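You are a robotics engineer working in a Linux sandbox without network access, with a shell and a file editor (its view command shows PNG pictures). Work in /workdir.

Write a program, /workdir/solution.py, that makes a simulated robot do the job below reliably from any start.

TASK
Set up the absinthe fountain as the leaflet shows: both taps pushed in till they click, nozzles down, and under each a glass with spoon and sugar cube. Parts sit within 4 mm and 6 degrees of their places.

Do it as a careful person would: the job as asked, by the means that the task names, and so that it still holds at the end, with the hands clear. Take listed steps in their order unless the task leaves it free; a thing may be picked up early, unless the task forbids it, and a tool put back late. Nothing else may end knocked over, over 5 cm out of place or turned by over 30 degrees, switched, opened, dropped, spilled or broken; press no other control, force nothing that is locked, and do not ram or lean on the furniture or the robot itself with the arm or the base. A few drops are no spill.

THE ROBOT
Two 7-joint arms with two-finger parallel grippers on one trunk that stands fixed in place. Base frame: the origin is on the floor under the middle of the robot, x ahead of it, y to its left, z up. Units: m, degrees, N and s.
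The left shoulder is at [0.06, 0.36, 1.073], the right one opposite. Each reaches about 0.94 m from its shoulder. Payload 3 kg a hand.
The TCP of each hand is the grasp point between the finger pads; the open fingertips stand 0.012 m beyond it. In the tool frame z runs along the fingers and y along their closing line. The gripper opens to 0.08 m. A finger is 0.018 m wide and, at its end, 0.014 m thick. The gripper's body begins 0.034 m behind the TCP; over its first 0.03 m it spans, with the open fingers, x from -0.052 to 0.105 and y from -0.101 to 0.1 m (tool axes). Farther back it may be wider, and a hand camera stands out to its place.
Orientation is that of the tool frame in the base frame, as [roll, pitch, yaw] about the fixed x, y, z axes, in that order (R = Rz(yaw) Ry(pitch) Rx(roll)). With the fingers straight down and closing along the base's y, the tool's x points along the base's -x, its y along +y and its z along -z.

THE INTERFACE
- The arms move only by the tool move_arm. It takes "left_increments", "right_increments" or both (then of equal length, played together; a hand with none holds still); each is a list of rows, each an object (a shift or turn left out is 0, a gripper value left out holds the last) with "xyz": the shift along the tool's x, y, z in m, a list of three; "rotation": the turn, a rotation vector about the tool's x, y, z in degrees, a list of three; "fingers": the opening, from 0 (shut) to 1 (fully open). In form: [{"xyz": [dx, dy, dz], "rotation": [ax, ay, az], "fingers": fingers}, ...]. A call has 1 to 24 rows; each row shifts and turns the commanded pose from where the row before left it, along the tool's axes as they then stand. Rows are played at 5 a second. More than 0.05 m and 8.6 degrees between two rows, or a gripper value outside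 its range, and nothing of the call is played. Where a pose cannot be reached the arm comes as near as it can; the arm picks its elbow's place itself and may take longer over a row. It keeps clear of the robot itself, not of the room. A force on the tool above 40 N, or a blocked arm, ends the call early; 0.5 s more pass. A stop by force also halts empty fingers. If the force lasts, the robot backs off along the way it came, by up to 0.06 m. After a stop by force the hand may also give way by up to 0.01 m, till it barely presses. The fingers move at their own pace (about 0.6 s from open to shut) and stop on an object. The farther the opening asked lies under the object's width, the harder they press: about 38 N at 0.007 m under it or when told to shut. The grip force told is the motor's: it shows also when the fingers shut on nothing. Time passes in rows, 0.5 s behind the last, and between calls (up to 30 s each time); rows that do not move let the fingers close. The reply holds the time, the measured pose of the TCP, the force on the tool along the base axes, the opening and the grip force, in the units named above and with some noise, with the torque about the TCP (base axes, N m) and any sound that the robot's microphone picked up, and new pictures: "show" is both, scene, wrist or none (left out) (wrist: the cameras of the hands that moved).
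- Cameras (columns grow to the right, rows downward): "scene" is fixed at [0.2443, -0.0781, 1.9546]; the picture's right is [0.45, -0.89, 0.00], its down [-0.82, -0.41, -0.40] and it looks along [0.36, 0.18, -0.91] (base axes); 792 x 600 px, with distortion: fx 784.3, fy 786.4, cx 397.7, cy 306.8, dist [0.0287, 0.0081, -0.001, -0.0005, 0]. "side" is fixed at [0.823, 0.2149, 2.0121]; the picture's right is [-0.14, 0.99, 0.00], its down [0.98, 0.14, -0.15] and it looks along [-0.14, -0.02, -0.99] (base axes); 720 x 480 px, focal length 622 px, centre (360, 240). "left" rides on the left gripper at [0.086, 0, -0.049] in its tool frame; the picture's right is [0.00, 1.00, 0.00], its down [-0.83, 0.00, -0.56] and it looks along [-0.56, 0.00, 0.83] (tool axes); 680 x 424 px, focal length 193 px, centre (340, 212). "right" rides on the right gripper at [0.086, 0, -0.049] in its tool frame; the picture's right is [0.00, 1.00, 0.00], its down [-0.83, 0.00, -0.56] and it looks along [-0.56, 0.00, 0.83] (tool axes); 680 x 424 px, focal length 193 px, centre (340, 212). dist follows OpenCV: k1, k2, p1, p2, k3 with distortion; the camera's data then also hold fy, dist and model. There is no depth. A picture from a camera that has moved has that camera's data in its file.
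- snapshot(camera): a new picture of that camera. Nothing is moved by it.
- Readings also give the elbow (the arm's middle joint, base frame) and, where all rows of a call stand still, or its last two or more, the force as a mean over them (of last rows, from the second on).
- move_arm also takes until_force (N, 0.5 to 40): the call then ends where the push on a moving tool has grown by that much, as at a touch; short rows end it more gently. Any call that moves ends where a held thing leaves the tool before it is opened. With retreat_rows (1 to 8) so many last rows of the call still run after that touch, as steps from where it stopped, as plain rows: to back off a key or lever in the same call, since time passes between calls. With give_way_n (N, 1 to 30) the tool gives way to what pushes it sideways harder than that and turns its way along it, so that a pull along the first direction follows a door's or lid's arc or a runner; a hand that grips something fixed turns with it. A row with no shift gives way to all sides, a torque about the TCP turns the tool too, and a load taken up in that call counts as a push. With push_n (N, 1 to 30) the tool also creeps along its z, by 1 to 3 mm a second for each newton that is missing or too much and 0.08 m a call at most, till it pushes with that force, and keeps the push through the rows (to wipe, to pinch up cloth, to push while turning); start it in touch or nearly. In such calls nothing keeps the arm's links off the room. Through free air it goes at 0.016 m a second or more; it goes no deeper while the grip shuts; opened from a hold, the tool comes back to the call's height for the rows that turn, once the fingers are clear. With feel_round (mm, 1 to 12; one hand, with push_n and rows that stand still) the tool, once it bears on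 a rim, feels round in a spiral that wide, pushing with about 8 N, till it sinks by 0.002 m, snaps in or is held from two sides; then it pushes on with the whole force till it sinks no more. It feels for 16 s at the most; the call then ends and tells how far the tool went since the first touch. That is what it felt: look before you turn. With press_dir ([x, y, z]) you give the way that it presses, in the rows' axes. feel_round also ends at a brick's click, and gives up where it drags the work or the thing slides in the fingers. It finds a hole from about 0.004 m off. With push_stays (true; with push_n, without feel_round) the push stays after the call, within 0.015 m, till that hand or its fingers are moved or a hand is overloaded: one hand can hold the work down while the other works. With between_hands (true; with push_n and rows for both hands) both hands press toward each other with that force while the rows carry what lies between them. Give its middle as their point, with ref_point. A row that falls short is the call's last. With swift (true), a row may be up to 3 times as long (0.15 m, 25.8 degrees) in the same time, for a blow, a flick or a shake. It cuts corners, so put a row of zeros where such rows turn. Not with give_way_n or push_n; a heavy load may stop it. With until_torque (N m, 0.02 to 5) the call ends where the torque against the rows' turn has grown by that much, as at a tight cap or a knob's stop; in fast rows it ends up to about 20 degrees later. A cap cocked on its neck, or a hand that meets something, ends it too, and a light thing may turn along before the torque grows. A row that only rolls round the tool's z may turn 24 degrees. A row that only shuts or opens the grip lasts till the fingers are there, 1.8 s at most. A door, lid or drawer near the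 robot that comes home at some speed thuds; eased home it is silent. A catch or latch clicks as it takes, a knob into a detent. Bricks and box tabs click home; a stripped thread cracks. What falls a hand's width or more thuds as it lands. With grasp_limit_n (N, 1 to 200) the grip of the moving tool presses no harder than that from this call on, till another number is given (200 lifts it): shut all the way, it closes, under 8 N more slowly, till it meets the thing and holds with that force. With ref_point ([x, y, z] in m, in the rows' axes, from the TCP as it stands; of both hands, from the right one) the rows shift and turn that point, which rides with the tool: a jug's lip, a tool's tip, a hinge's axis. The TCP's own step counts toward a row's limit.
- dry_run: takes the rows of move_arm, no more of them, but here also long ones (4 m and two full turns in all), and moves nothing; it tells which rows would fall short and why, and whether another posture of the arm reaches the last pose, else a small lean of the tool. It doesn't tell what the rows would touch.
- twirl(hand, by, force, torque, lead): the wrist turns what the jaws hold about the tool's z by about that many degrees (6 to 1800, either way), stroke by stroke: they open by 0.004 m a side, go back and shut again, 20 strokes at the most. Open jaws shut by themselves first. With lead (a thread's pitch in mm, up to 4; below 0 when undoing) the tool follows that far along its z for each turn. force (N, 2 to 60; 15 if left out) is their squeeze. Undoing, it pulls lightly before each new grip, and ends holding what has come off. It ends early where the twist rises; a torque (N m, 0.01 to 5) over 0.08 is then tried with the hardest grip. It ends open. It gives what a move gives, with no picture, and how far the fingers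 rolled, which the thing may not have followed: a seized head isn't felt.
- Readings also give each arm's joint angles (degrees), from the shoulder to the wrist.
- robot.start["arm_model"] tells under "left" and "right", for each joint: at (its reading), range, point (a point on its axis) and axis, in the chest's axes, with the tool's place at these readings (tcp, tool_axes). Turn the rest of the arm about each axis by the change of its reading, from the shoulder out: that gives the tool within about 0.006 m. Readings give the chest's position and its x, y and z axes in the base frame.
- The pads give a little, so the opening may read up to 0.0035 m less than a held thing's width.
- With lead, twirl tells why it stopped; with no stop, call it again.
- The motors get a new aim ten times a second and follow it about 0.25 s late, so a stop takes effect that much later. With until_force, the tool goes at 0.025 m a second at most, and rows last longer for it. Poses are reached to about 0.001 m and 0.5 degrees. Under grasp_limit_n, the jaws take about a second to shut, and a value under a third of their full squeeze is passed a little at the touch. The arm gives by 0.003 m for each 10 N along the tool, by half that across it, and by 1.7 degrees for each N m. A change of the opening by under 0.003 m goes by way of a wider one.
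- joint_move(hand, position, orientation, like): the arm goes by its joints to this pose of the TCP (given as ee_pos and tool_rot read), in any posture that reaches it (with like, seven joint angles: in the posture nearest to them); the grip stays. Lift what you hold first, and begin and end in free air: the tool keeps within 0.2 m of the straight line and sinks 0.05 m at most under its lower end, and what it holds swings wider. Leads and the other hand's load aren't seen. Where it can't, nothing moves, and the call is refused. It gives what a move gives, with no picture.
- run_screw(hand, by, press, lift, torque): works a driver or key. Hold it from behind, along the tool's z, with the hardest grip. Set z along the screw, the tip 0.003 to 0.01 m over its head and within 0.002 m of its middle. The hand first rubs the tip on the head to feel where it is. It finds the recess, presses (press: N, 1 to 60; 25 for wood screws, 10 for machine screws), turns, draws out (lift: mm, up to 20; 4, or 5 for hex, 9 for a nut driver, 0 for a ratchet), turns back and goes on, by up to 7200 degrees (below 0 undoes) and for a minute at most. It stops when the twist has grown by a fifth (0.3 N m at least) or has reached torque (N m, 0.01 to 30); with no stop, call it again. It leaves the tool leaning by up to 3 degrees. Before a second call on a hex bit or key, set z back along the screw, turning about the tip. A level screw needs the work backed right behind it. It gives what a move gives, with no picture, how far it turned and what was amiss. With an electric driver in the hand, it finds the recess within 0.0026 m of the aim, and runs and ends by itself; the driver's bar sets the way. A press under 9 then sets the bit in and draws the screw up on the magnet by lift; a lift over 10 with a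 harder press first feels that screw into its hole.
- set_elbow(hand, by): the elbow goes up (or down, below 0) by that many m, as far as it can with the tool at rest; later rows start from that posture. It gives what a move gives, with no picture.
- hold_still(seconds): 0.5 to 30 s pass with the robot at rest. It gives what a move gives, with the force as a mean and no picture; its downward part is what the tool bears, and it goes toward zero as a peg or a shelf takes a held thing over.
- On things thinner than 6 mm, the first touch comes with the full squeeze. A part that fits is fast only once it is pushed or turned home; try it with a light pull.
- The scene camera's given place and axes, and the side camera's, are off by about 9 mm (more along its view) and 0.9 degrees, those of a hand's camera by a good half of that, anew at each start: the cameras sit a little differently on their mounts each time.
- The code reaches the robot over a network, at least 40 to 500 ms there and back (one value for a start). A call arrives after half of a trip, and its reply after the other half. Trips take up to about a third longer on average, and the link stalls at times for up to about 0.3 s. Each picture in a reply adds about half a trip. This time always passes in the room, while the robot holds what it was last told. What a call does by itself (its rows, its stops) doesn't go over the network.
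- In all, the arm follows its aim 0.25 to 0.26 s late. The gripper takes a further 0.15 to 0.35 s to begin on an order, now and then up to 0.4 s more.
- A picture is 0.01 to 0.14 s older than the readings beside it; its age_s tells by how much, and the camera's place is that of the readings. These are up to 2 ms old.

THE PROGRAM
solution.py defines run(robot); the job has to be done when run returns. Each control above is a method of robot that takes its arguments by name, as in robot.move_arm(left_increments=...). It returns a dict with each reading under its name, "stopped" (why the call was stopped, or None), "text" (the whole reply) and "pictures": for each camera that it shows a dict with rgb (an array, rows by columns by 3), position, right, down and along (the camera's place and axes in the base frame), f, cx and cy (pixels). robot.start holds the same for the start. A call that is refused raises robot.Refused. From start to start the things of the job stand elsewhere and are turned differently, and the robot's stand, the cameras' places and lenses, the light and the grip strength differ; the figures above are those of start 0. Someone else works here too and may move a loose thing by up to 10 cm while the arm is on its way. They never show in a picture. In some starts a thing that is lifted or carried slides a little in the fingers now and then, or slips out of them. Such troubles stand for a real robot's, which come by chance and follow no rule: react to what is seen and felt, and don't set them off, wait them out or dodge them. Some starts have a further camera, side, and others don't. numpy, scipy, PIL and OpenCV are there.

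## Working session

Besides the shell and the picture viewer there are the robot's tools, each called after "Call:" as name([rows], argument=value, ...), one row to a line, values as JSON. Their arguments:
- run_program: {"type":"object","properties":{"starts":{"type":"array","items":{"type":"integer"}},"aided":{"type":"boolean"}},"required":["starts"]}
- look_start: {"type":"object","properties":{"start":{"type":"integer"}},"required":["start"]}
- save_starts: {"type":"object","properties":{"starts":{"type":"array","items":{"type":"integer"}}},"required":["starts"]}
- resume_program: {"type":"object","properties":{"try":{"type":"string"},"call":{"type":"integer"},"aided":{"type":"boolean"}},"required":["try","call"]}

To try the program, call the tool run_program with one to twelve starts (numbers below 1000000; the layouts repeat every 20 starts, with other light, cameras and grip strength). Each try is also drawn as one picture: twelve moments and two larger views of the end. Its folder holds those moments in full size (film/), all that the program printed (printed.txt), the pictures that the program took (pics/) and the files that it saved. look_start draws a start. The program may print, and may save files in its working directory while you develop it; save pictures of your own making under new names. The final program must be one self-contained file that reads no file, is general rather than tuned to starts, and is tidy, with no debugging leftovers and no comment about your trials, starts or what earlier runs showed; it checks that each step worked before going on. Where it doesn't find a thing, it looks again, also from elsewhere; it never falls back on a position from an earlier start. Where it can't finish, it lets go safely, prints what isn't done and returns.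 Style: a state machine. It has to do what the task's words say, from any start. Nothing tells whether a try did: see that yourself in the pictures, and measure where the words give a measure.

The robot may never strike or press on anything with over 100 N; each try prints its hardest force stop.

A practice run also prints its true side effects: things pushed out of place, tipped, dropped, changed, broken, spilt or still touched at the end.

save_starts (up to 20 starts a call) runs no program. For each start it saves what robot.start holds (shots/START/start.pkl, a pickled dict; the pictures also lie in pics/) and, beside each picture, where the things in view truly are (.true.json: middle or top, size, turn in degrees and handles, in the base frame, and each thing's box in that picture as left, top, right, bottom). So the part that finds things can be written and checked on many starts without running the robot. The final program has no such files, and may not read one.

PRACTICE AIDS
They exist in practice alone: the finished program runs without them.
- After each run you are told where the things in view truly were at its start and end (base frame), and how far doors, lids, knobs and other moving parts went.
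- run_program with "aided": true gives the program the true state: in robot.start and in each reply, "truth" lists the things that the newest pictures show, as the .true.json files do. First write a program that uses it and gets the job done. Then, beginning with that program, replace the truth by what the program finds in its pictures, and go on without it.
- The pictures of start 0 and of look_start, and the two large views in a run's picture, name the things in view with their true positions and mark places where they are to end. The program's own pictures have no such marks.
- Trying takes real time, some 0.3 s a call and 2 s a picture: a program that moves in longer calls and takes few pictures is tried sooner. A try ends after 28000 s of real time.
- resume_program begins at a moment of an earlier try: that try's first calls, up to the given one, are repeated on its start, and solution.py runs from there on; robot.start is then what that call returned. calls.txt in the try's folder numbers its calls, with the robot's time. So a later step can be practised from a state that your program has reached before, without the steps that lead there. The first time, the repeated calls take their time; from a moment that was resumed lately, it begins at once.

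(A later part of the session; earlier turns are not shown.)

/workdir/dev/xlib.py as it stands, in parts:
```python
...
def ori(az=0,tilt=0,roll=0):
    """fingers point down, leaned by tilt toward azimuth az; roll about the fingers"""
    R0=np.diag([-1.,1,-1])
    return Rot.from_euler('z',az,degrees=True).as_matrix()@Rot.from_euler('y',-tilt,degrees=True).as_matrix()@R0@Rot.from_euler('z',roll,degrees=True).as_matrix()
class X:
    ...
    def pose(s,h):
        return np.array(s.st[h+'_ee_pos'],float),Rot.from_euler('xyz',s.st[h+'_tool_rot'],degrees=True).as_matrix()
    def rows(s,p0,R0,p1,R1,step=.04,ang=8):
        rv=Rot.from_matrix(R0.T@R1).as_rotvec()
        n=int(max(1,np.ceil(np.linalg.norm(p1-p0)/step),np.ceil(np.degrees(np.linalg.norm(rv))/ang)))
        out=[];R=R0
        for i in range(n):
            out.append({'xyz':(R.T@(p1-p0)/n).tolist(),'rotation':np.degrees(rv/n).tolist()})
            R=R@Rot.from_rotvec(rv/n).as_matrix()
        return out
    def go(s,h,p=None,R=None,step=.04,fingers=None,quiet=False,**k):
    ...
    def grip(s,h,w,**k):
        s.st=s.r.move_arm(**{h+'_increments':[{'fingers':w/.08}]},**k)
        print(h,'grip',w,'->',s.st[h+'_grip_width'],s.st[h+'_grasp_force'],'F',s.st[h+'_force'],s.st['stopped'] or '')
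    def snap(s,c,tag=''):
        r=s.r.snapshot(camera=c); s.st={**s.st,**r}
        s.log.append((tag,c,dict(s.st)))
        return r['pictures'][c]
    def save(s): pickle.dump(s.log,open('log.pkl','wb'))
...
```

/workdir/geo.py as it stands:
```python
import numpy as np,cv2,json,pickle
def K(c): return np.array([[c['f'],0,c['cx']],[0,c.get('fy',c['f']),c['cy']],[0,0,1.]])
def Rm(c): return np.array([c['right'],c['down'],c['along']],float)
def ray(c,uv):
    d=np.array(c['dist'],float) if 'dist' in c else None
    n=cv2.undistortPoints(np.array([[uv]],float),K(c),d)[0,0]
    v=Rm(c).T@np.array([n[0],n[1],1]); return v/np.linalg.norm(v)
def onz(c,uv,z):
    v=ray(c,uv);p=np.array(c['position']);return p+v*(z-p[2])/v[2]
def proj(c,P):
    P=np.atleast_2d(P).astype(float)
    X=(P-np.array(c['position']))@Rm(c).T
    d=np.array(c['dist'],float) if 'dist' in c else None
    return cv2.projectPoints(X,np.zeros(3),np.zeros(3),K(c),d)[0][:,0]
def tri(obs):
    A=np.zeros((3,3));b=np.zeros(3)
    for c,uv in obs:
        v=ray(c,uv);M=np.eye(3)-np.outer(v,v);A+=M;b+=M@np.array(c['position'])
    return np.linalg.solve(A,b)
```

Call:
run_program(starts=[0,6], aided=true)

```text
start 0: the program ran to its end; ended at 40 s after 28 calls; force stops 0; side effects: none; picture: runs/004_start0/film.png
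truly, at the start (base frame, m): fountain base middle [0.762, 0.231, 0.76], turned -95.0 degrees; fountain stem middle [0.896, 0.593, 0.812], turned 95.0 degrees; fountain globe middle [0.755, 0.482, 0.807], turned -126.0 degrees; ice basket middle [0.625, 0.391, 0.778], turned -50.0 degrees; fountain lid middle [0.735, 0.641, 0.761], turned -140.0 degrees; absinthe glass middle [0.84, -0.005, 0.789], turned 127.0 degrees; absinthe spoon middle [0.592, -0.004, 0.758], turned -166.0 degrees; sugar cube middle [0.786, -0.123, 0.748], turned -98.0 degrees; absinthe glass middle [0.891, -0.174, 0.789], turned 45.0 degrees; absinthe spoon middle [0.608, -0.068, 0.758], turned -166.0 degrees; sugar cube middle [0.569, -0.207, 0.748], turned -106.0 degrees; fountain tap middle [0.626, 0.228, 0.776], turned -93.0 degrees; fountain tap middle [0.62, 0.128, 0.776], turned -93.0 degrees; tap block middle [0.623, 0.178, 0.753], turned -93.0 degrees
truly, at the end (base frame, m): fountain base middle [0.762, 0.231, 0.76], turned -95.0 degrees; fountain stem middle [0.896, 0.593, 0.812], turned 95.0 degrees; fountain globe middle [0.755, 0.482, 0.807], turned -126.0 degrees; ice basket middle [0.625, 0.391, 0.778], turned -50.0 degrees; fountain lid middle [0.735, 0.641, 0.761], turned -140.0 degrees; absinthe glass middle [0.84, -0.005, 0.789], turned 127.0 degrees; absinthe spoon middle [0.592, -0.004, 0.758], turned -166.0 degrees; sugar cube middle [0.786, -0.123, 0.748], turned -98.0 degrees; absinthe glass middle [0.891, -0.174, 0.789], turned 45.0 degrees; absinthe spoon middle [0.608, -0.068, 0.758], turned -166.0 degrees; sugar cube middle [0.569, -0.207, 0.748], turned -106.0 degrees; fountain tap middle [0.626, 0.228, 0.776], turned -93.0 degrees; fountain tap middle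 [0.62, 0.128, 0.776], turned -93.0 degrees; sugar dish middle [0.642, -0.165, 0.744], turned 9.0 degrees; spoon rest middle [0.611, -0.033, 0.748], turned -76.0 degrees; tap block middle [0.623, 0.178, 0.753], turned -93.0 degrees
left go [0.55 0.3  1.05] err [ 0.  -0.1  0.5] ang 0.14 q [-1.3, -7.8, 8.1, 130.6, 1.3, 57.2, 6.0] F [0.2, 0.4, 1.0] w 0.08 t 3.6 
left go [0.62 0.33 1.  ] err [1.  0.9 0. ] ang 0.16 q [-2.0, 2.6, 3.5, 130.0, 15.7, 36.6, -50.4] F [-0.1, 0.4, 0.3] w 0.08 t 5.9 
left go [0.72 0.25 0.98] err [ 0.4 -1.2 -0.5] ang 0.21 q [15.5, 18.1, -6.1, 117.5, -6.9, 20.1, 15.9] F [-0.1, -0.3, -0.7] w 0.08 t 8.4 
left go [0.68 0.28 1.02] err [0.4 0.  0.4] ang 0.36 q [25.6, 12.4, -16.6, 113.6, -12.3, 46.1, 62.5] F [-0.2, 0.2, 0.0] w 0.08 t 10.8 
left go [0.7  0.15 1.  ] err [ 0.6 -0.9 -0.2] ang 0.22 q [29.1, 26.1, -12.8, 93.6, 6.3, 61.0, 94.6] F [-0.3, -0.3, -0.3] w 0.08 t 13.1 
left go [0.66 0.15 1.  ] err [0.  0.8 0.2] ang 0.40 q [17.6, 24.6, 2.0, 93.3, -1.2, 72.0, -0.3] F [0.4, 0.4, 1.0] w 0.08 t 16.8 
left go [0.66 0.15 1.  ] err [0.  0.6 0.1] ang 0.22 q [17.6, 24.6, 2.0, 93.3, -1.2, 72.0, 0.0] F [0.2, 0.3, 0.8] w 0.08 t 18.1 
left go [0.66 0.15 1.  ] err [0.  0.6 0.1] ang 0.22 q [17.6, 24.6, 2.0, 93.3, -1.2, 72.0, 0.0] F [0.0, -0.3, 0.4] w 0.08 t 19.0 
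left go [0.42 0.33 1.08] err [-0.7  0.4 -0.1] ang 0.22 q [9.0, -34.1, -3.9, 150.1, -2.3, 64.0, 6.5] F [0.2, 0.4, -0.1] w 0.08 t 21.5

start 6: the program ran to its end; ended at 33 s after 28 calls; force stops 0; side effects: none; picture: runs/004_start6/film.png
truly, at the start (base frame, m): fountain base middle [0.816, 0.085, 0.76], turned 84.0 degrees; fountain stem middle [0.587, 0.43, 0.812], turned 14.0 degrees; fountain globe middle [0.763, 0.372, 0.807], turned -78.0 degrees; ice basket middle [0.59, 0.243, 0.778], turned 14.0 degrees; fountain lid middle [0.816, 0.528, 0.761], turned 23.0 degrees; absinthe glass middle [0.876, -0.339, 0.789], turned -25.0 degrees; absinthe spoon middle [0.644, -0.06, 0.758], turned -173.0 degrees; sugar cube middle [0.878, -0.114, 0.748], turned -12.0 degrees; absinthe glass middle [0.793, -0.206, 0.789], turned -8.0 degrees; absinthe spoon middle [0.652, -0.126, 0.758], turned -173.0 degrees; sugar cube middle [0.67, 0.074, 0.748], turned 78.0 degrees; fountain tap middle [0.578, 0.137, 0.776], turned -82.0 degrees; fountain tap middle [0.592, 0.038, 0.776], turned -82.0 degrees; sugar dish middle [0.66, -0.285, 0.744], turned 0.0 degrees; spoon rest middle [0.659, -0.091, 0.748], turned -83.0 degrees; tap block middle [0.585, 0.087, 0.753], turned -82.0 degrees
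truly, at the end (base frame, m): fountain base middle [0.816, 0.085, 0.76], turned 84.0 degrees; fountain stem middle [0.587, 0.43, 0.812], turned 14.0 degrees; fountain globe middle [0.763, 0.372, 0.807], turned -78.0 degrees; ice basket middle [0.59, 0.243, 0.778], turned 14.0 degrees; fountain lid middle [0.816, 0.528, 0.761], turned 23.0 degrees; absinthe glass middle [0.876, -0.339, 0.789], turned -25.0 degrees; absinthe spoon middle [0.644, -0.06, 0.758], turned -173.0 degrees; sugar cube middle [0.878, -0.114, 0.748], turned -12.0 degrees; absinthe glass middle [0.793, -0.206, 0.789], turned -8.0 degrees; absinthe spoon middle [0.652, -0.126, 0.758], turned -173.0 degrees; sugar cube middle [0.67, 0.074, 0.748], turned 78.0 degrees; fountain tap middle [0.578, 0.137, 0.776], turned -82.0 degrees; fountain tap middle [0.592, 0.038, 0.776], turned -82.0 degrees; spoon rest middle [0.659, -0.091, 0.748], turned -83.0 degrees; sugar dish middle [0.66, -0.285, 0.744], turned 0.0 degrees; tap block middle [0.585, 0.087, 0.753], turned -82.0 degrees
left go [0.55 0.3  1.05] err [ 0.  -1.8 -0.1] ang 0.10 q [2.8, -7.7, 4.3, 130.7, 0.7, 57.1, 6.6] F [-0.6, 0.1, 0.0] w 0.08 t 2.9 
left go [0.62 0.33 1.  ] err [0.6 0.6 1.3] ang 0.10 q [1.9, 2.4, -0.4, 130.0, 15.7, 36.8, -50.3] F [-0.5, 0.1, 0.7] w 0.08 t 4.9 
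left go [0.72 0.25 0.98] err [ 0.3  1.2 -0.2] ang 0.22 q [18.4, 18.1, -9.2, 117.6, -4.5, 20.0, 14.3] F [0.0, -0.3, -0.4] w 0.08 t 6.8 
left go [0.68 0.28 1.02] err [ 0.1  0.2 -0.1] ang 0.41 q [29.0, 12.8, -20.3, 113.3, -10.7, 46.4, 61.7] F [0.2, 0.2, 0.1] w 0.08 t 8.9 
left go [0.7  0.15 1.  ] err [-0.4 -1.1  0.6] ang 0.14 q [31.8, 26.3, -16.1, 93.7, 8.2, 61.2, 93.4] F [0.2, -0.9, -0.3] w 0.08 t 10.8 
left go [0.66 0.15 1.  ] err [0.  0.6 0.1] ang 0.22 q [20.2, 24.6, -1.0, 93.4, 0.2, 71.9, -1.1] F [0.1, 0.2, 0.6] w 0.08 t 14.2 
left go [0.66 0.15 1.  ] err [ 0.   0.5 -0.2] ang 0.14 q [20.2, 24.6, -1.1, 93.4, 0.3, 71.9, -0.9] F [-0.6, 0.3, -0.1] w 0.08 t 15.2 
left go [0.66 0.15 1.  ] err [ 0.   0.6 -0.2] ang 0.14 q [20.2, 24.6, -1.1, 93.4, 0.3, 71.9, -0.9] F [-0.9, -0.7, 0.3] w 0.08 t 16.1 
left go [0.42 0.33 1.08] err [-0.6  0.1 -0.4] ang 0.37 q [13.6, -34.7, -8.2, 150.3, -5.0, 63.9, 9.0] F [-0.4, -0.3, 0.5] w 0.08 t 18.3
```

```bash
cd /workdir; cat > dev/ba0.py <<'E'
import pickle,sys,cv2,numpy as np,time
from scipy.spatial.transform import Rotation as Rot
from scipy.optimize import least_squares
np.set_printoptions(precision=2,suppress=True,linewidth=200)
def cam(p,e):
    R=np.array([p['right'],p['down'],p['along']]).T
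    U,_,V=np.linalg.svd(R);R=U@V
    return p['position']+R@e[:3],R@Rot.from_rotvec(e[3:6]).as_matrix()
def calib(pics,verbose=True):
    sift=cv2.SIFT_create(contrastThreshold=0.01)
    F=[]
    for h,p in pics:
        g=cv2.cvtColor(p['rgb'],cv2.COLOR_RGB2GRAY)
        k,d=sift.detectAndCompute(g,None)
        uv=np.array([q.pt for q in k])-0.25
        F.append((uv,np.sqrt(d/d.sum(1,keepdims=True))))
    pairs=[]
    for i in range(len(F)):
        for j in range(i):
            m=cv2.BFMatcher().knnMatch(F[i][1],F[j][1],2)
            m=np.array([(a.queryIdx,a.trainIdx) for a,b in m if a.distance<.8*b.distance])
            a,b=F[i][0][m[:,0]],F[j][0][m[:,1]]
            ok=np.linalg.norm(a-b,axis=1)>3
            pairs.append((i,j,a[ok],b[ok]))
    def res(x,pp=False):
        C=[cam(p,x[:6] if h=='left' else x[6:12]) for h,p in pics];out=[];P=[]
        for i,j,a,b in pairs:
            f=pics[i][1]['f'];c0=np.array([340,212])+x[12]
            na=np.c_[(a-c0)/f,np.ones(len(a))];nb=np.c_[(b-c0)/f,np.ones(len(a))]
            t=C[j][0]-C[i][0];tx=np.array([[0,-t[2],t[1]],[t[2],0,-t[0]],[-t[1],t[0],0]])
            Em=C[i][1].T@tx@C[j][1]
            la=nb@Em.T;lb=na@Em
            out.append(f*(na*la).sum(1)/np.sqrt((la[:,:2]**2).sum(1)+(lb[:,:2]**2).sum(1)))
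        return out if pp else np.concatenate(out)
    x=np.zeros(13);x[12]=-.5
    for th in (10,4,1.5,1.0):
        r=res(x,True);pairs=[(i,j,a[abs(q)<th],b[abs(q)<th]) for (i,j,a,b),q in zip(pairs,r)]
        s=least_squares(lambda y:res(np.r_[y,x[12]]),x[:12],loss='cauchy',f_scale=th/4,x_scale=1e-3);x[:12]=s.x
    r=res(x);cov=np.linalg.pinv(s.jac.T@s.jac)*r.var()
    u=np.tile([1e3]*3+[57.3]*3,2)
    if verbose: print(len(r),r.std(),'\n',x[:12]*u,'\n sd',np.sqrt(np.diag(cov))*u)
    return x
if __name__=='__main__':
  for d in sys.argv[1:]:
    L=pickle.load(open(d+'/log.pkl','rb'))
    pics=[(l[1],l[2]['pictures'][l[1]]) for l in L]
    t=time.time();calib(pics);print(time.time()-t)
    calib(pics[:6]);calib(pics[6:])
E
python3 dev/ba0.py runs/004_start0 runs/004_start6; python3 -c "
import pickle,cv2,numpy as np
L=pickle.load(open('runs/004_start6/log.pkl','rb'))
ims=[l[2]['pictures'][l[1]]['rgb'][::-1,::-1,::-1] for l in L]
cv2.imwrite('/tmp/a.png',np.vstack([np.hstack(ims[i:i+3]) for i in (0,3,6,9)]))"
```

```text
4419 0.3011055349627768 
 [-1.83  1.8  -1.33 -0.24  0.13  0.15 -3.89 -8.38 -0.45 -0.06  0.28 -0.44] 
 sd [0.1  0.14 0.1  0.01 0.01 0.01 0.14 0.16 0.12 0.01 0.01 0.01]
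5.698086500167847
1513 0.2892572589833017 
 [-1.81  1.2  -0.92 -0.23  0.13  0.16  0.    0.    0.    0.    0.    0.  ] 
 sd [0.14 0.2  0.14 0.02 0.02 0.02 0.   0.   0.   0.   0.   0.  ]
1103 0.3323722255821531 
 [     0.   -11028.7    4239.44   2654.81   1404.51  -3003.94     -3.91     -7.84     -0.74     -0.05      0.28     -0.42] 
 sd [0.   0.   0.   0.   0.   0.   0.23 0.27 0.23 0.02 0.03 0.02]
3865 0.3303665065314113 
 [-1.93 -1.01  5.65  0.14  0.39  0.07 -4.02  0.57 -1.99 -0.25  0.14  0.17] 
 sd [0.15 0.2  0.14 0.02 0.02 0.02 0.15 0.19 0.14 0.01 0.02 0.01]
5.378836631774902
879 0.31125016928933663 
 [-2.31 -1.64  6.14  0.1   0.41  0.1   0.    0.    0.    0.    0.    0.  ] 
 sd [0.19 0.34 0.21 0.03 0.03 0.02 0.   0.   0.   0.   0.   0.  ]
1559 0.3274272536640892 
 [    0.   27367.37  2280.38   134.94   665.3     66.21    -3.99     1.44    -2.7     -0.19     0.19     0.1 ] 
 sd [0.   0.   0.   0.   0.   0.   0.18 0.26 0.21 0.02 0.02 0.02]
```

View /tmp/a.png

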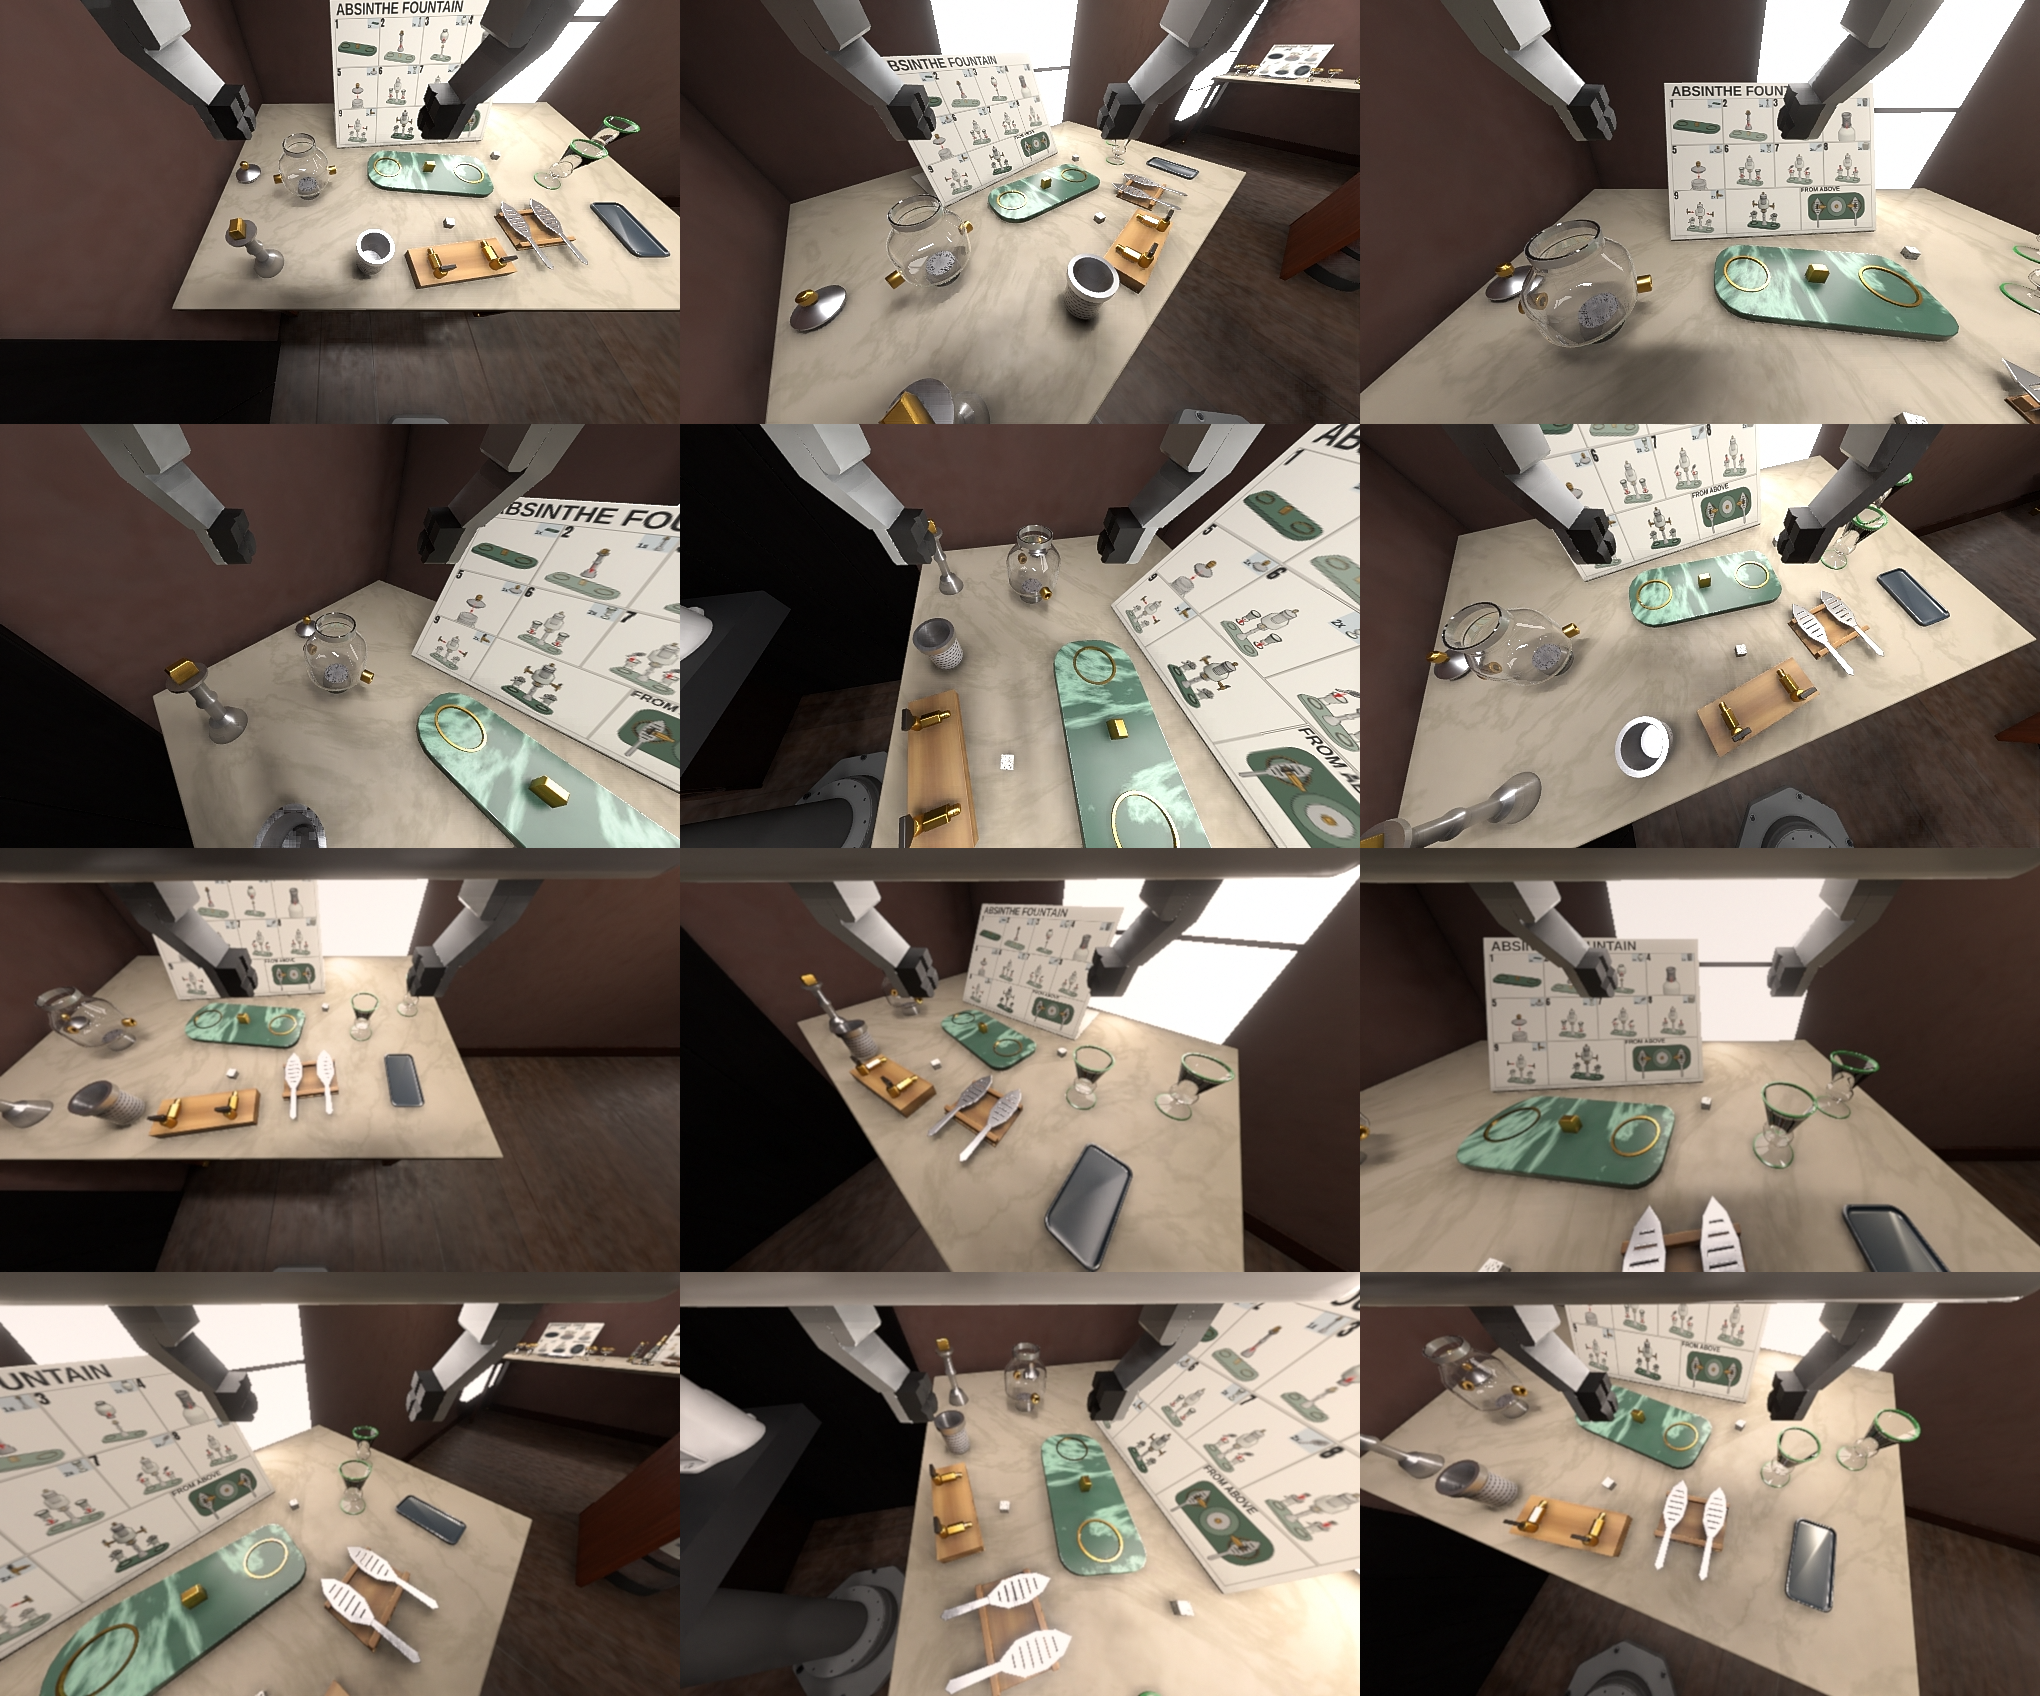

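```bash
cd /workdir; cat > dev/handov.py <<'E'
import sys;sys.path.insert(0,'/workdir')
from geo import *
out=[]
R=np.diag([-1.,1,-1])
for i,pl in ((2,'xz'),(6,'yz')):
    s=pickle.load(open(f'shots/{i}/start.pkl','rb'));c=s['pictures']['scene'];p=np.array(s['right_ee_pos'])
    # rectify onto a plane through the tool axis
    u=np.arange(-.15,.15,.0004);v=np.arange(-.26,.04,.0004)
    U,V=np.meshgrid(u,v)
    P=np.stack([U,0*U,V] if pl=='xz' else [0*U,U,V],-1).reshape(-1,3)@R.T+p
    uv=proj(c,P).reshape(*U.shape,2).astype(np.float32)
    im=cv2.remap(c['rgb'][...,::-1].copy(),uv[...,0],uv[...,1],cv2.INTER_CUBIC)
    im=(255*(im/255.)**.6).astype(np.uint8)
    for a in np.arange(-.14,.15,.02):
        x=int((a+.15)/.0004);cv2.line(im,(x,0),(x,750),(0,160,0),1);cv2.putText(im,f'{a*100:.0f}',(x+2,740),0,.45,(0,255,255))
    for a in np.arange(-.24,.04,.02):
        x=int((a+.26)/.0004);cv2.line(im,(0,x),(750,x),(0,160,0),1);cv2.putText(im,f'{a*100:.0f}',(2,x-2),0,.45,(0,255,255))
    out.append(im)
cv2.imwrite('/tmp/a.png',np.hstack(out))
E
python3 dev/handov.py
```

```text
(no output)
```

View /tmp/a.png

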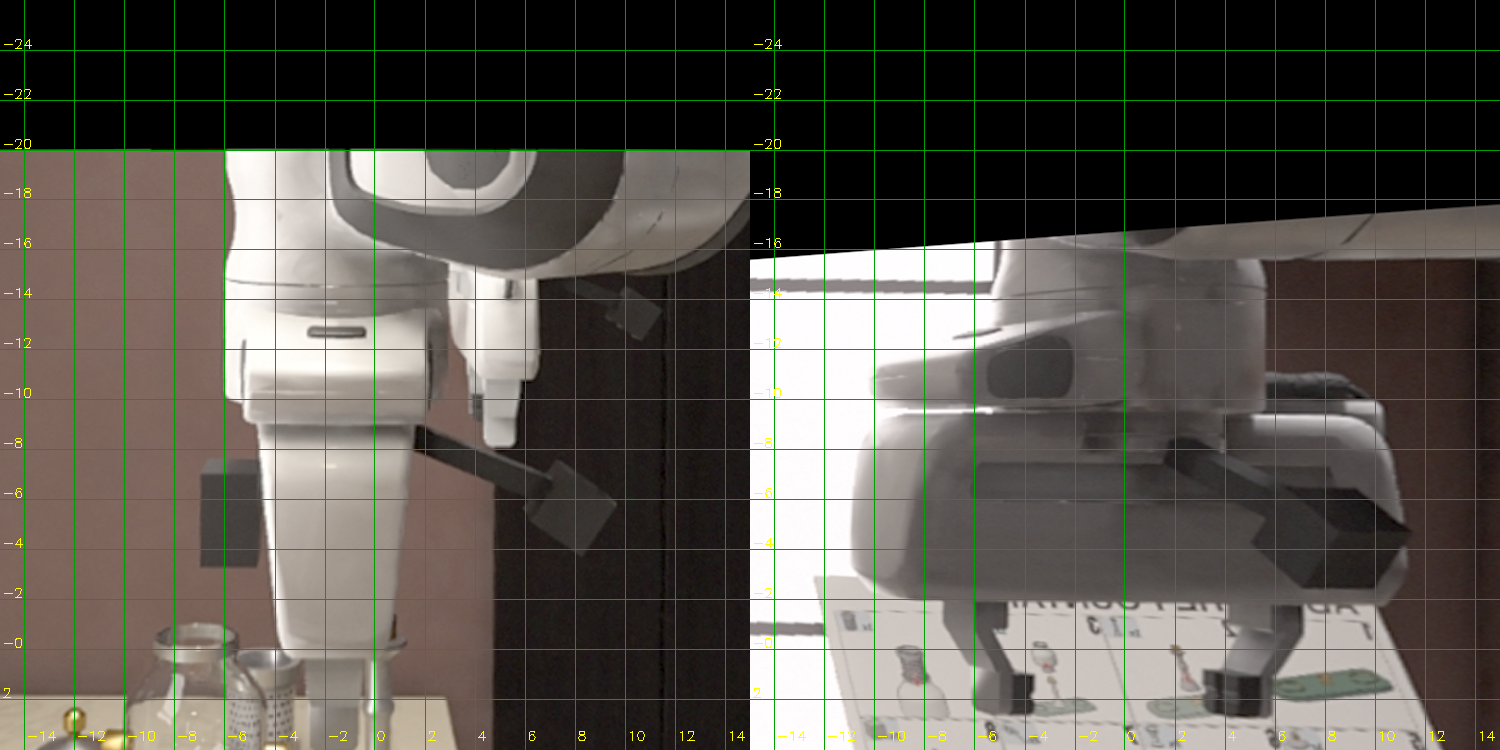

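```bash
cd /workdir; cat > dev/kin0.py <<'E'
import numpy as np
def skew(v):
    v=np.asarray(v,float); z=np.zeros_like(v[...,0])
    return np.stack([np.stack([z,-v[...,2],v[...,1]],-1),np.stack([v[...,2],z,-v[...,0]],-1),np.stack([-v[...,1],v[...,0],z],-1)],-2)
class Kin:
    def __init__(s,m,chest):
        s.at=np.radians(m['at']);s.lo,s.hi=np.radians(m['range']).T
        s.pt=np.array(m['point'])+chest;s.ax=np.array(m['axis']);s.ax/=np.linalg.norm(s.ax,axis=1)[:,None]
        s.tcp=np.array(m['tcp'])+chest;s.R=np.array(m['tool_axes']).T;s.K=skew(s.ax)
    def fk(s,q):
        q=np.atleast_2d(q);n=len(q);R=np.tile(np.eye(3),(n,1,1));t=np.zeros((n,3));P=[];A=[]
        for j in range(7):
            P.append(R@s.pt[j]+t);A.append(R@s.ax[j])
            d=(q[:,j]-s.at[j])[:,None,None]
            R=R@(np.eye(3)+np.sin(d)*s.K[j]+(1-np.cos(d))*(s.K[j]@s.K[j]))
            t=P[-1]-R@s.pt[j]
        return R@s.tcp+t,R@s.R,np.stack(P,1),np.stack(A,1)
E
python3 - <<'E'
import sys;sys.path.insert(0,'dev')
from kin0 import *
import pickle
from scipy.spatial.transform import Rotation as Rot
np.set_printoptions(precision=2,suppress=True,linewidth=200)
for st in (0,6):
    s=pickle.load(open(f'shots/{st}/start.pkl','rb'))
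    L=pickle.load(open(f'runs/004_start{st}/log.pkl','rb'))
    for tag,h,r in L[::2]:
        k=Kin(s['arm_model'][h],np.array(s['chest position']))
        p,R,P,A=k.fk(np.radians(r[h+'_joint angles']))
        Rt=Rot.from_euler('xyz',r[h+'_tool_rot'],degrees=True).as_matrix()
        c=r['pictures'][h];C=np.array([c['right'],c['down'],c['along']]).T
        print(h,(p[0]-r[h+'_ee_pos'])*1e3,np.degrees(Rot.from_matrix(R[0].T@Rt).as_rotvec()),(P[0,3]-r[h+'_elbow'])*1e3,'cam',Rt.T@(c['position']-r[h+'_ee_pos'])*1e3,(Rt.T@C)[:,2]*1e3)
E
```

```text
left [ 0.86 -0.28  0.34] [-0.09  0.03 -0.02] [-1.69 -2.76  0.66] cam [ 86.28   0.38 -48.45] [-562.04   -1.34  827.02]
left [ 0.25 -0.01  0.11] [ 0.01 -0.02 -0.  ] [1.41 0.79 2.07] cam [ 86.51  -0.16 -48.76] [-561.47    0.25  827.53]
left [-0.11 -0.38  0.16] [-0.02 -0.02 -0.1 ] [ 2.72 -1.26 -0.33] cam [ 85.64   1.02 -49.65] [-561.55   -0.48  827.48]
right [ 0.33 -0.57 -0.64] [-0.02 -0.   -0.1 ] [ 5.13  0.36 -0.27] cam [ 86.3  -0.7 -49.6] [-561.7   -0.1  827.4]
right [ 0.24 -0.59 -0.82] [-0.   -0.04 -0.1 ] [ 1.    2.51 -2.81] cam [ 86.49  -0.73 -49.48] [-563.24    4.13  826.35]
right [-0.19  0.45  0.18] [-0.09  0.06  0.06] [-1.39 -1.31  0.52] cam [ 86.97   0.06 -49.7 ] [-562.66    0.09  826.6 ]
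left [ 0.02 -0.29 -0.18] [ 0.   -0.03 -0.08] [-0.78 -1.97  1.31] cam [ 85.98   0.6  -48.55] [-560.75    0.1   827.92]
left [0.29 0.15 0.64] [-0.01  0.05 -0.06] [ 0.76 -0.9  -0.19] cam [ 86.04   0.65 -49.53] [-561.16   -2.39  827.71]
left [-0.04  0.41 -0.51] [-0.03 -0.01  0.08] [1.14 2.42 1.21] cam [ 84.61   0.31 -48.45] [-563.31    2.99  826.22]
right [ 0.35 -0.4  -0.48] [-0.01  0.01 -0.11] [-1.23 -1.87 -0.85] cam [ 86.29   1.21 -49.55] [-561.64    0.74  827.42]
right [-0.42  0.15 -0.12] [-0.03 -0.    0.03] [0.7  0.49 0.21] cam [ 86.41   2.01 -50.25] [-560.75    1.85  827.96]
right [ 0.   -0.32 -0.19] [ 0.01 -0.06 -0.07] [-1.1  -1.88 -0.99] cam [ 85.19   0.65 -50.15] [-561.98    0.98  827.18]
```

```bash
cd /workdir; python3 - <<'E'
import pickle,numpy as np
from scipy.spatial.transform import Rotation as Rot
np.set_printoptions(precision=2,suppress=True,linewidth=200)
A=[]
for st in range(20):
    r=pickle.load(open(f'shots/{st}/start.pkl','rb'))
    for h in ('left','right'):
        Rt=Rot.from_euler('xyz',r[h+'_tool_rot'],degrees=True).as_matrix()
        c=r['pictures'][h];C=np.array([c['right'],c['down'],c['along']]).T
        A.append(np.r_[Rt.T@(c['position']-r[h+'_ee_pos'])*1e3,(Rt.T@C)[:,2]*1e3,(np.array(r['arm_model'][h]['tcp'])+r['chest position']-r[h+'_ee_pos'])*1e3])
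A=np.array(A);print(A.mean(0),A.std(0));print(A[:6])
E
cat > dev/e3.py <<'E'
def run(robot):
    x=X(robot)
    def rep(h,r):
        Rt=Rot.from_euler('xyz',r[h+'_tool_rot'],degrees=True).as_matrix();c=r['pictures'][h]
        C=np.array([c['right'],c['down'],c['along']]).T
        print('  ee',r[h+'_ee_pos'],'cam',c['position'],'rel',(Rt.T@(c['position']-r[h+'_ee_pos'])*1e3).round(1),((Rt.T@C)[:,2]*1e3).round(1),r['t'])
    h='left'
    for p in ([.5,.33,1.08],[.5,.28,1.08],[.5,.33,1.08],[.5,.332,1.08]):
        r=x.go(h,p,show='wrist',quiet=True);rep(h,r)
        print('  snap',robot.snapshot(camera=h)['pictures'][h]['position'])
        r=x.go(h,p,show='wrist',quiet=True);rep(h,r)
    d=robot.dry_run(left_increments=x.rows(*x.cmd[h],np.array([.95,.3,.9]),ori(0,0),step=.15));print(d)
    d=robot.dry_run(left_increments=x.rows(*x.cmd[h],np.array([.75,.3,.9]),ori(0,0),step=.5));print(d)
    d=robot.dry_run(left_increments=x.rows(*x.cmd[h],np.array([.6,.3,1.]),ori(150,0),step=.5,ang=50));print(d)
E
cat dev/xlib.py dev/e3.py > solution.py
```

```text
[  86.04    0.17  -49.56 -562.3    -0.1   826.94    0.01    0.04   -0.  ] [0.58 0.55 0.41 0.73 0.9  0.5  0.16 0.13 0.1 ]
[[  86.2   -0.3  -49.2 -561.7   -0.   827.3    0.3    0.    -0.1]
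 [  86.2   -0.8  -49.8 -561.8   -0.1  827.3    0.2    0.     0. ]
 [  85.8   -0.5  -49.1 -562.8   -1.1  826.6    0.    -0.1    0.1]
 [  85.3   -0.9  -50.2 -562.8   -0.9  826.6    0.1    0.1    0.1]
 [  86.2    0.   -49.1 -562.9   -1.1  826.5    0.2   -0.1   -0.1]
 [  86.6   -0.4  -49.5 -562.6   -1.2  826.7    0.1   -0.2   -0.1]]
```

Call:
resume_program(try="runs/004_start0", call=27)

```text
start 0: the program ran to its end; ended at 51 s after 15 calls; force stops 0; side effects: none; picture: runs/005_start0/film.png
truly, at the start (base frame, m): fountain base middle [0.762, 0.231, 0.76], turned -95.0 degrees; fountain stem middle [0.896, 0.593, 0.812], turned 95.0 degrees; fountain globe middle [0.755, 0.482, 0.807], turned -126.0 degrees; ice basket middle [0.625, 0.391, 0.778], turned -50.0 degrees; fountain lid middle [0.735, 0.641, 0.761], turned -140.0 degrees; absinthe glass middle [0.84, -0.005, 0.789], turned 127.0 degrees; absinthe spoon middle [0.592, -0.004, 0.758], turned -166.0 degrees; sugar cube middle [0.786, -0.123, 0.748], turned -98.0 degrees; absinthe glass middle [0.891, -0.174, 0.789], turned 45.0 degrees; absinthe spoon middle [0.608, -0.068, 0.758], turned -166.0 degrees; sugar cube middle [0.569, -0.207, 0.748], turned -106.0 degrees; fountain tap middle [0.626, 0.228, 0.776], turned -93.0 degrees; fountain tap middle [0.62, 0.128, 0.776], turned -93.0 degrees; tap block middle [0.623, 0.178, 0.753], turned -93.0 degrees
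truly, at the end (base frame, m): fountain base middle [0.762, 0.231, 0.76], turned -95.0 degrees; fountain stem middle [0.896, 0.593, 0.812], turned 95.0 degrees; fountain globe middle [0.755, 0.482, 0.807], turned -126.0 degrees; ice basket middle [0.625, 0.391, 0.778], turned -50.0 degrees; fountain lid middle [0.735, 0.641, 0.761], turned -140.0 degrees; absinthe glass middle [0.84, -0.005, 0.789], turned 127.0 degrees; absinthe spoon middle [0.592, -0.004, 0.758], turned -166.0 degrees; sugar cube middle [0.786, -0.123, 0.748], turned -98.0 degrees; absinthe glass middle [0.891, -0.174, 0.789], turned 45.0 degrees; absinthe spoon middle [0.608, -0.068, 0.758], turned -166.0 degrees; sugar cube middle [0.569, -0.207, 0.748], turned -106.0 degrees; fountain tap middle [0.626, 0.228, 0.776], turned -93.0 degrees; fountain tap middle [0.62, 0.128, 0.776], turned -93.0 degrees; sugar dish middle [0.642, -0.165, 0.744], turned 9.0 degrees; spoon rest middle [0.611, -0.033, 0.748], turned -76.0 degrees; tap block middle [0.623, 0.178, 0.753], turned -93.0 degrees
  ee [0.4999, 0.3297, 1.0794] cam [0.4139 0.3296 1.1289] rel [ 86.2  -0.3 -49.2] [-561.4    0.3  827.5] 38.9
  snap [0.4135 0.3298 1.1291]
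  ee [0.4984, 0.3302, 1.0795] cam [0.4121 0.3301 1.1288] rel [ 86.4  -0.3 -49.1] [-561.7    0.5  827.4] 41.1
  ee [0.4979, 0.2798, 1.0794] cam [0.412  0.2796 1.1288] rel [ 86.   -0.3 -49.3] [-561.3    1.2  827.6] 42.4
  snap [0.4122 0.2796 1.1289]
  ee [0.498, 0.2801, 1.0797] cam [0.4122 0.2797 1.129 ] rel [ 85.9  -0.6 -49.1] [-561.6    0.5  827.4] 43.8
  ee [0.4993, 0.3313, 1.0807] cam [0.4131 0.3314 1.1298] rel [ 86.3  -0.2 -48.9] [-561.7    0.5  827.3] 45.1
  snap [0.4128 0.3313 1.1295]
  ee [0.4991, 0.3311, 1.0805] cam [0.4129 0.3313 1.1295] rel [ 86.3  -0.  -48.8] [-561.6    0.6  827.4] 46.6
  ee [0.4989, 0.3336, 1.0806] cam [0.413  0.3336 1.13  ] rel [ 86.   -0.2 -49.2] [-561.6    0.5  827.3] 48.4
  snap [0.413  0.3336 1.13  ]
  ee [0.4989, 0.3336, 1.0806] cam [0.413  0.3336 1.13  ] rel [ 86.   -0.2 -49.2] [-561.7    0.5  827.3] 49.9
{'stopped': None, 'text': 'left hand would fall short: row 4 (row 4: the arm is stretched; short by 0.093 m and 0.0 degrees; no clear posture reaches the last pose from here)', 'left hand would fall short': 'row 4 (row 4: the arm is stretched; short by 0.093 m and 0.0 degrees; no clear posture reaches the last pose from here)', 'pictures': {}}
{'stopped': None, 'text': 'every row is in reach', 'every row is in reach': '', 'pictures': {}}
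{'stopped': None, 'text': 'every row is in reach', 'every row is in reach': '', 'pictures': {}}
```

```bash
cd /workdir; cat > dev/e4.py <<'E'
def fine(x,h,p,R,n=2):
    x.go(h,p,R,quiet=True)
    for i in range(n):
        pm,Rm=x.pose(h);pc,Rc=x.cmd[h]
        x.go(h,pc+(np.array(p)-pm),R@Rm.T@Rc,quiet=True)
    print(' fine err',(x.pose(h)[0]-p)*1e3)
def rel(x,h,d,**k):
    r=x.go(h,x.cmd[h][0]+np.array(d),**k)
    if 'sound' in r['text']: print([l for l in r['text'].split('\n') if 'sound' in l])
    return r
def run(robot):
    x=X(robot);h='left'
    x.go('right',[.42,-.35,1.08],ori(0,0),quiet=True)
    # taps close up
    x.go(h,[.60,.228,.90],ori(0,25),quiet=True)
    x.go(h,[.625,.228,.80],ori(0,25),quiet=True);x.snap(h,'tap')
    x.go(h,[.69,.228,.90],ori(0,0),quiet=True)
    x.go(h,[.69,.228,.81],ori(0,0),quiet=True);x.snap(h,'tap')
    x.go(h,[.66,.19,.92],ori(0,0),quiet=True)
    x.go(h,[.63,.19,.92],ori(-90,10),quiet=True)
    x.go(h,[.63,.18,.80],ori(-90,10),quiet=True);x.snap(h,'tap')
    x.go(h,[.63,.19,.92],ori(-90,10),quiet=True)
    x.go(h,[.76,.231,.92],ori(-5,20),quiet=True)
    x.go(h,[.79,.229,.80],ori(-5,20),quiet=True);x.snap(h,'base')
    x.go(h,[.80,.231,.95],ori(-5,20),quiet=True)
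    x.go(h,[.59,.391,.92],ori(0,35),quiet=True)
    x.go(h,[.59,.391,.81],ori(0,35),quiet=True);x.snap(h,'basket')
    x.go(h,[.59,.391,.96],ori(0,35),quiet=True)
    x.go(h,[.66,.60,.96],ori(10,15),quiet=True)
    x.go(h,[.69,.61,.785],ori(10,15),quiet=True);x.snap(h,'lid')
    x.go(h,[.69,.61,.96],ori(10,15),quiet=True)
    R=ori(5,35)
    x.go(h,[.87,.591,.96],R)
    fine(x,h,[.896,.593,.877],R);x.snap(h,'stem')
    x.grip(h,0)
    rel(x,h,[0,0,.16]);print(robot.hold_still(seconds=1)['left_force'])
    R=ori(-5,35)
    x.go(h,[.762,.231,1.03],R)
    fine(x,h,[.762,.231,.925],R);x.snap(h,'stem')
    rel(x,h,[0,0,-.04],until_force=6);x.snap(h,'stem')
    print(x.st['text'])
    x.grip(h,.08)
    x.go(h,[.73,.234,.90],R,quiet=True);x.snap(h,'stem')
    x.go(h,[.72,.234,.86],R,quiet=True);x.snap(h,'stem')
    x.go(h,[.72,.234,.98],R,quiet=True)
    x.save()
E
cat dev/xlib.py dev/e4.py > solution.py
```

```text
(no output)
```

Call:
resume_program(try="runs/004_start0", call=27)

```text
start 0: the program ran to its end; ended at 104 s after 45 calls; force stops 0; side effects: none; picture: runs/006_start0/film.png
truly, at the start (base frame, m): fountain base middle [0.762, 0.231, 0.76], turned -95.0 degrees; fountain stem middle [0.896, 0.593, 0.812], turned 95.0 degrees; fountain globe middle [0.755, 0.482, 0.807], turned -126.0 degrees; ice basket middle [0.625, 0.391, 0.778], turned -50.0 degrees; fountain lid middle [0.735, 0.641, 0.761], turned -140.0 degrees; absinthe glass middle [0.84, -0.005, 0.789], turned 127.0 degrees; absinthe spoon middle [0.592, -0.004, 0.758], turned -166.0 degrees; sugar cube middle [0.786, -0.123, 0.748], turned -98.0 degrees; absinthe glass middle [0.891, -0.174, 0.789], turned 45.0 degrees; absinthe spoon middle [0.608,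 -0.068, 0.758], turned -166.0 degrees; sugar cube middle [0.569, -0.207, 0.748], turned -106.0 degrees; fountain tap middle [0.626, 0.228, 0.776], turned -93.0 degrees; fountain tap middle [0.62, 0.128, 0.776], turned -93.0 degrees; tap block middle [0.623, 0.178, 0.753], turned -93.0 degrees
truly, at the end (base frame, m): fountain base middle [0.762, 0.231, 0.76], turned -95.0 degrees; fountain stem middle [0.762, 0.231, 0.828], turned 85.0 degrees; fountain globe middle [0.755, 0.482, 0.807], turned -126.0 degrees; ice basket middle [0.625, 0.391, 0.778], turned -50.0 degrees; fountain lid middle [0.735, 0.641, 0.761], turned -140.0 degrees; absinthe glass middle [0.84, -0.005, 0.789], turned 127.0 degrees; absinthe spoon middle [0.592, -0.004, 0.758], turned -166.0 degrees; sugar cube middle [0.786, -0.123, 0.748], turned -98.0 degrees; absinthe glass middle [0.891, -0.174, 0.789], turned 45.0 degrees; absinthe spoon middle [0.608, -0.068, 0.758], turned -166.0 degrees; sugar cube middle [0.569, -0.207, 0.748], turned -106.0 degrees; fountain tap middle [0.626, 0.228, 0.776], turned -93.0 degrees; fountain tap middle [0.62, 0.128, 0.776], turned -93.0 degrees; tap block middle [0.623, 0.178, 0.753], turned -93.0 degrees; leaflet middle [1.012, 0.159, 0.873], turned -89.0 degrees; spoon rest middle [0.611, -0.033, 0.748], turned -76.0 degrees
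left go [0.87  0.591 0.96 ] err [-0.9  0.6  1.8] ang 0.29 q [-46.2, 57.0, 42.4, 73.7, -45.4, 29.2, 9.8] F [0.1, -0.4, 1.0] w 0.08 t 79.0 
 fine err [-0.5 -0.5 -0.6]
left grip 0 -> 0.039 38.3 F [0.5, 0.7, 0.2] 
left go [0.8962 0.5913 1.0342] err [-1.   0.6  3.6] ang 0.37 q [-42.7, 57.7, 46.2, 61.2, -42.1, 40.5, 4.9] F [-0.1, -0.9, -3.0] w 0.039 t 87.0 
[-0.1, 0.0, -2.7]
left go [0.762 0.231 1.03 ] err [-0.2  0.2  1.6] ang 0.29 q [-33.0, 27.2, 45.6, 108.6, -52.5, 23.0, 42.3] F [0.5, 0.0, -3.9] w 0.039 t 91.7 
 fine err [ 0.   1.1 -0.3]
left go [0.7625 0.2303 0.8831] err [0.2 0.5 9.6] ang 0.26 q [-21.2, 39.8, 30.0, 104.7, -75.1, 14.2, 61.8] F [0.9, -0.3, -2.2] w 0.0391 t 97.7 stopped in row 2 (left hand): the force on the tool changed by as much as was asked; the commanded pose now lies on the row's line, as far along as the tool got
taken
left grip 0.08 -> 0.08 0.1 F [0.4, 0.5, -0.1]
```

```bash
cd /workdir; cat > dev/show.py <<'E'
import pickle,cv2,numpy as np,sys
d=sys.argv[1];idx=[int(a) for a in sys.argv[2].split(',')];crop=[int(a) for a in sys.argv[3].split(',')] if len(sys.argv)>3 else [0,0,680,424]
sc=float(sys.argv[4]) if len(sys.argv)>4 else 1;nc=int(sys.argv[5]) if len(sys.argv)>5 else 2
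L=pickle.load(open(d+'/log.pkl','rb'))
ims=[]
for i in idx:
    l=L[i];im=l[2]['pictures'][l[1]]['rgb'][::-1,::-1,::-1][crop[1]:crop[3],crop[0]:crop[2]]
    im=cv2.resize(im.copy(),None,fx=sc,fy=sc,interpolation=cv2.INTER_CUBIC);cv2.putText(im,f'{i} {l[0]}',(3,14),0,.5,(0,255,255));ims.append(im)
while len(ims)%nc: ims.append(ims[0]*0)
cv2.imwrite('/tmp/a.png',np.vstack([np.hstack(ims[i:i+nc]) for i in range(0,len(ims),nc)]))
E
python3 dev/show.py runs/006_start0 0,1,2,3,4,5,6,8,10 180,40,500,424 1.6 3
```

```text
(no output)
```

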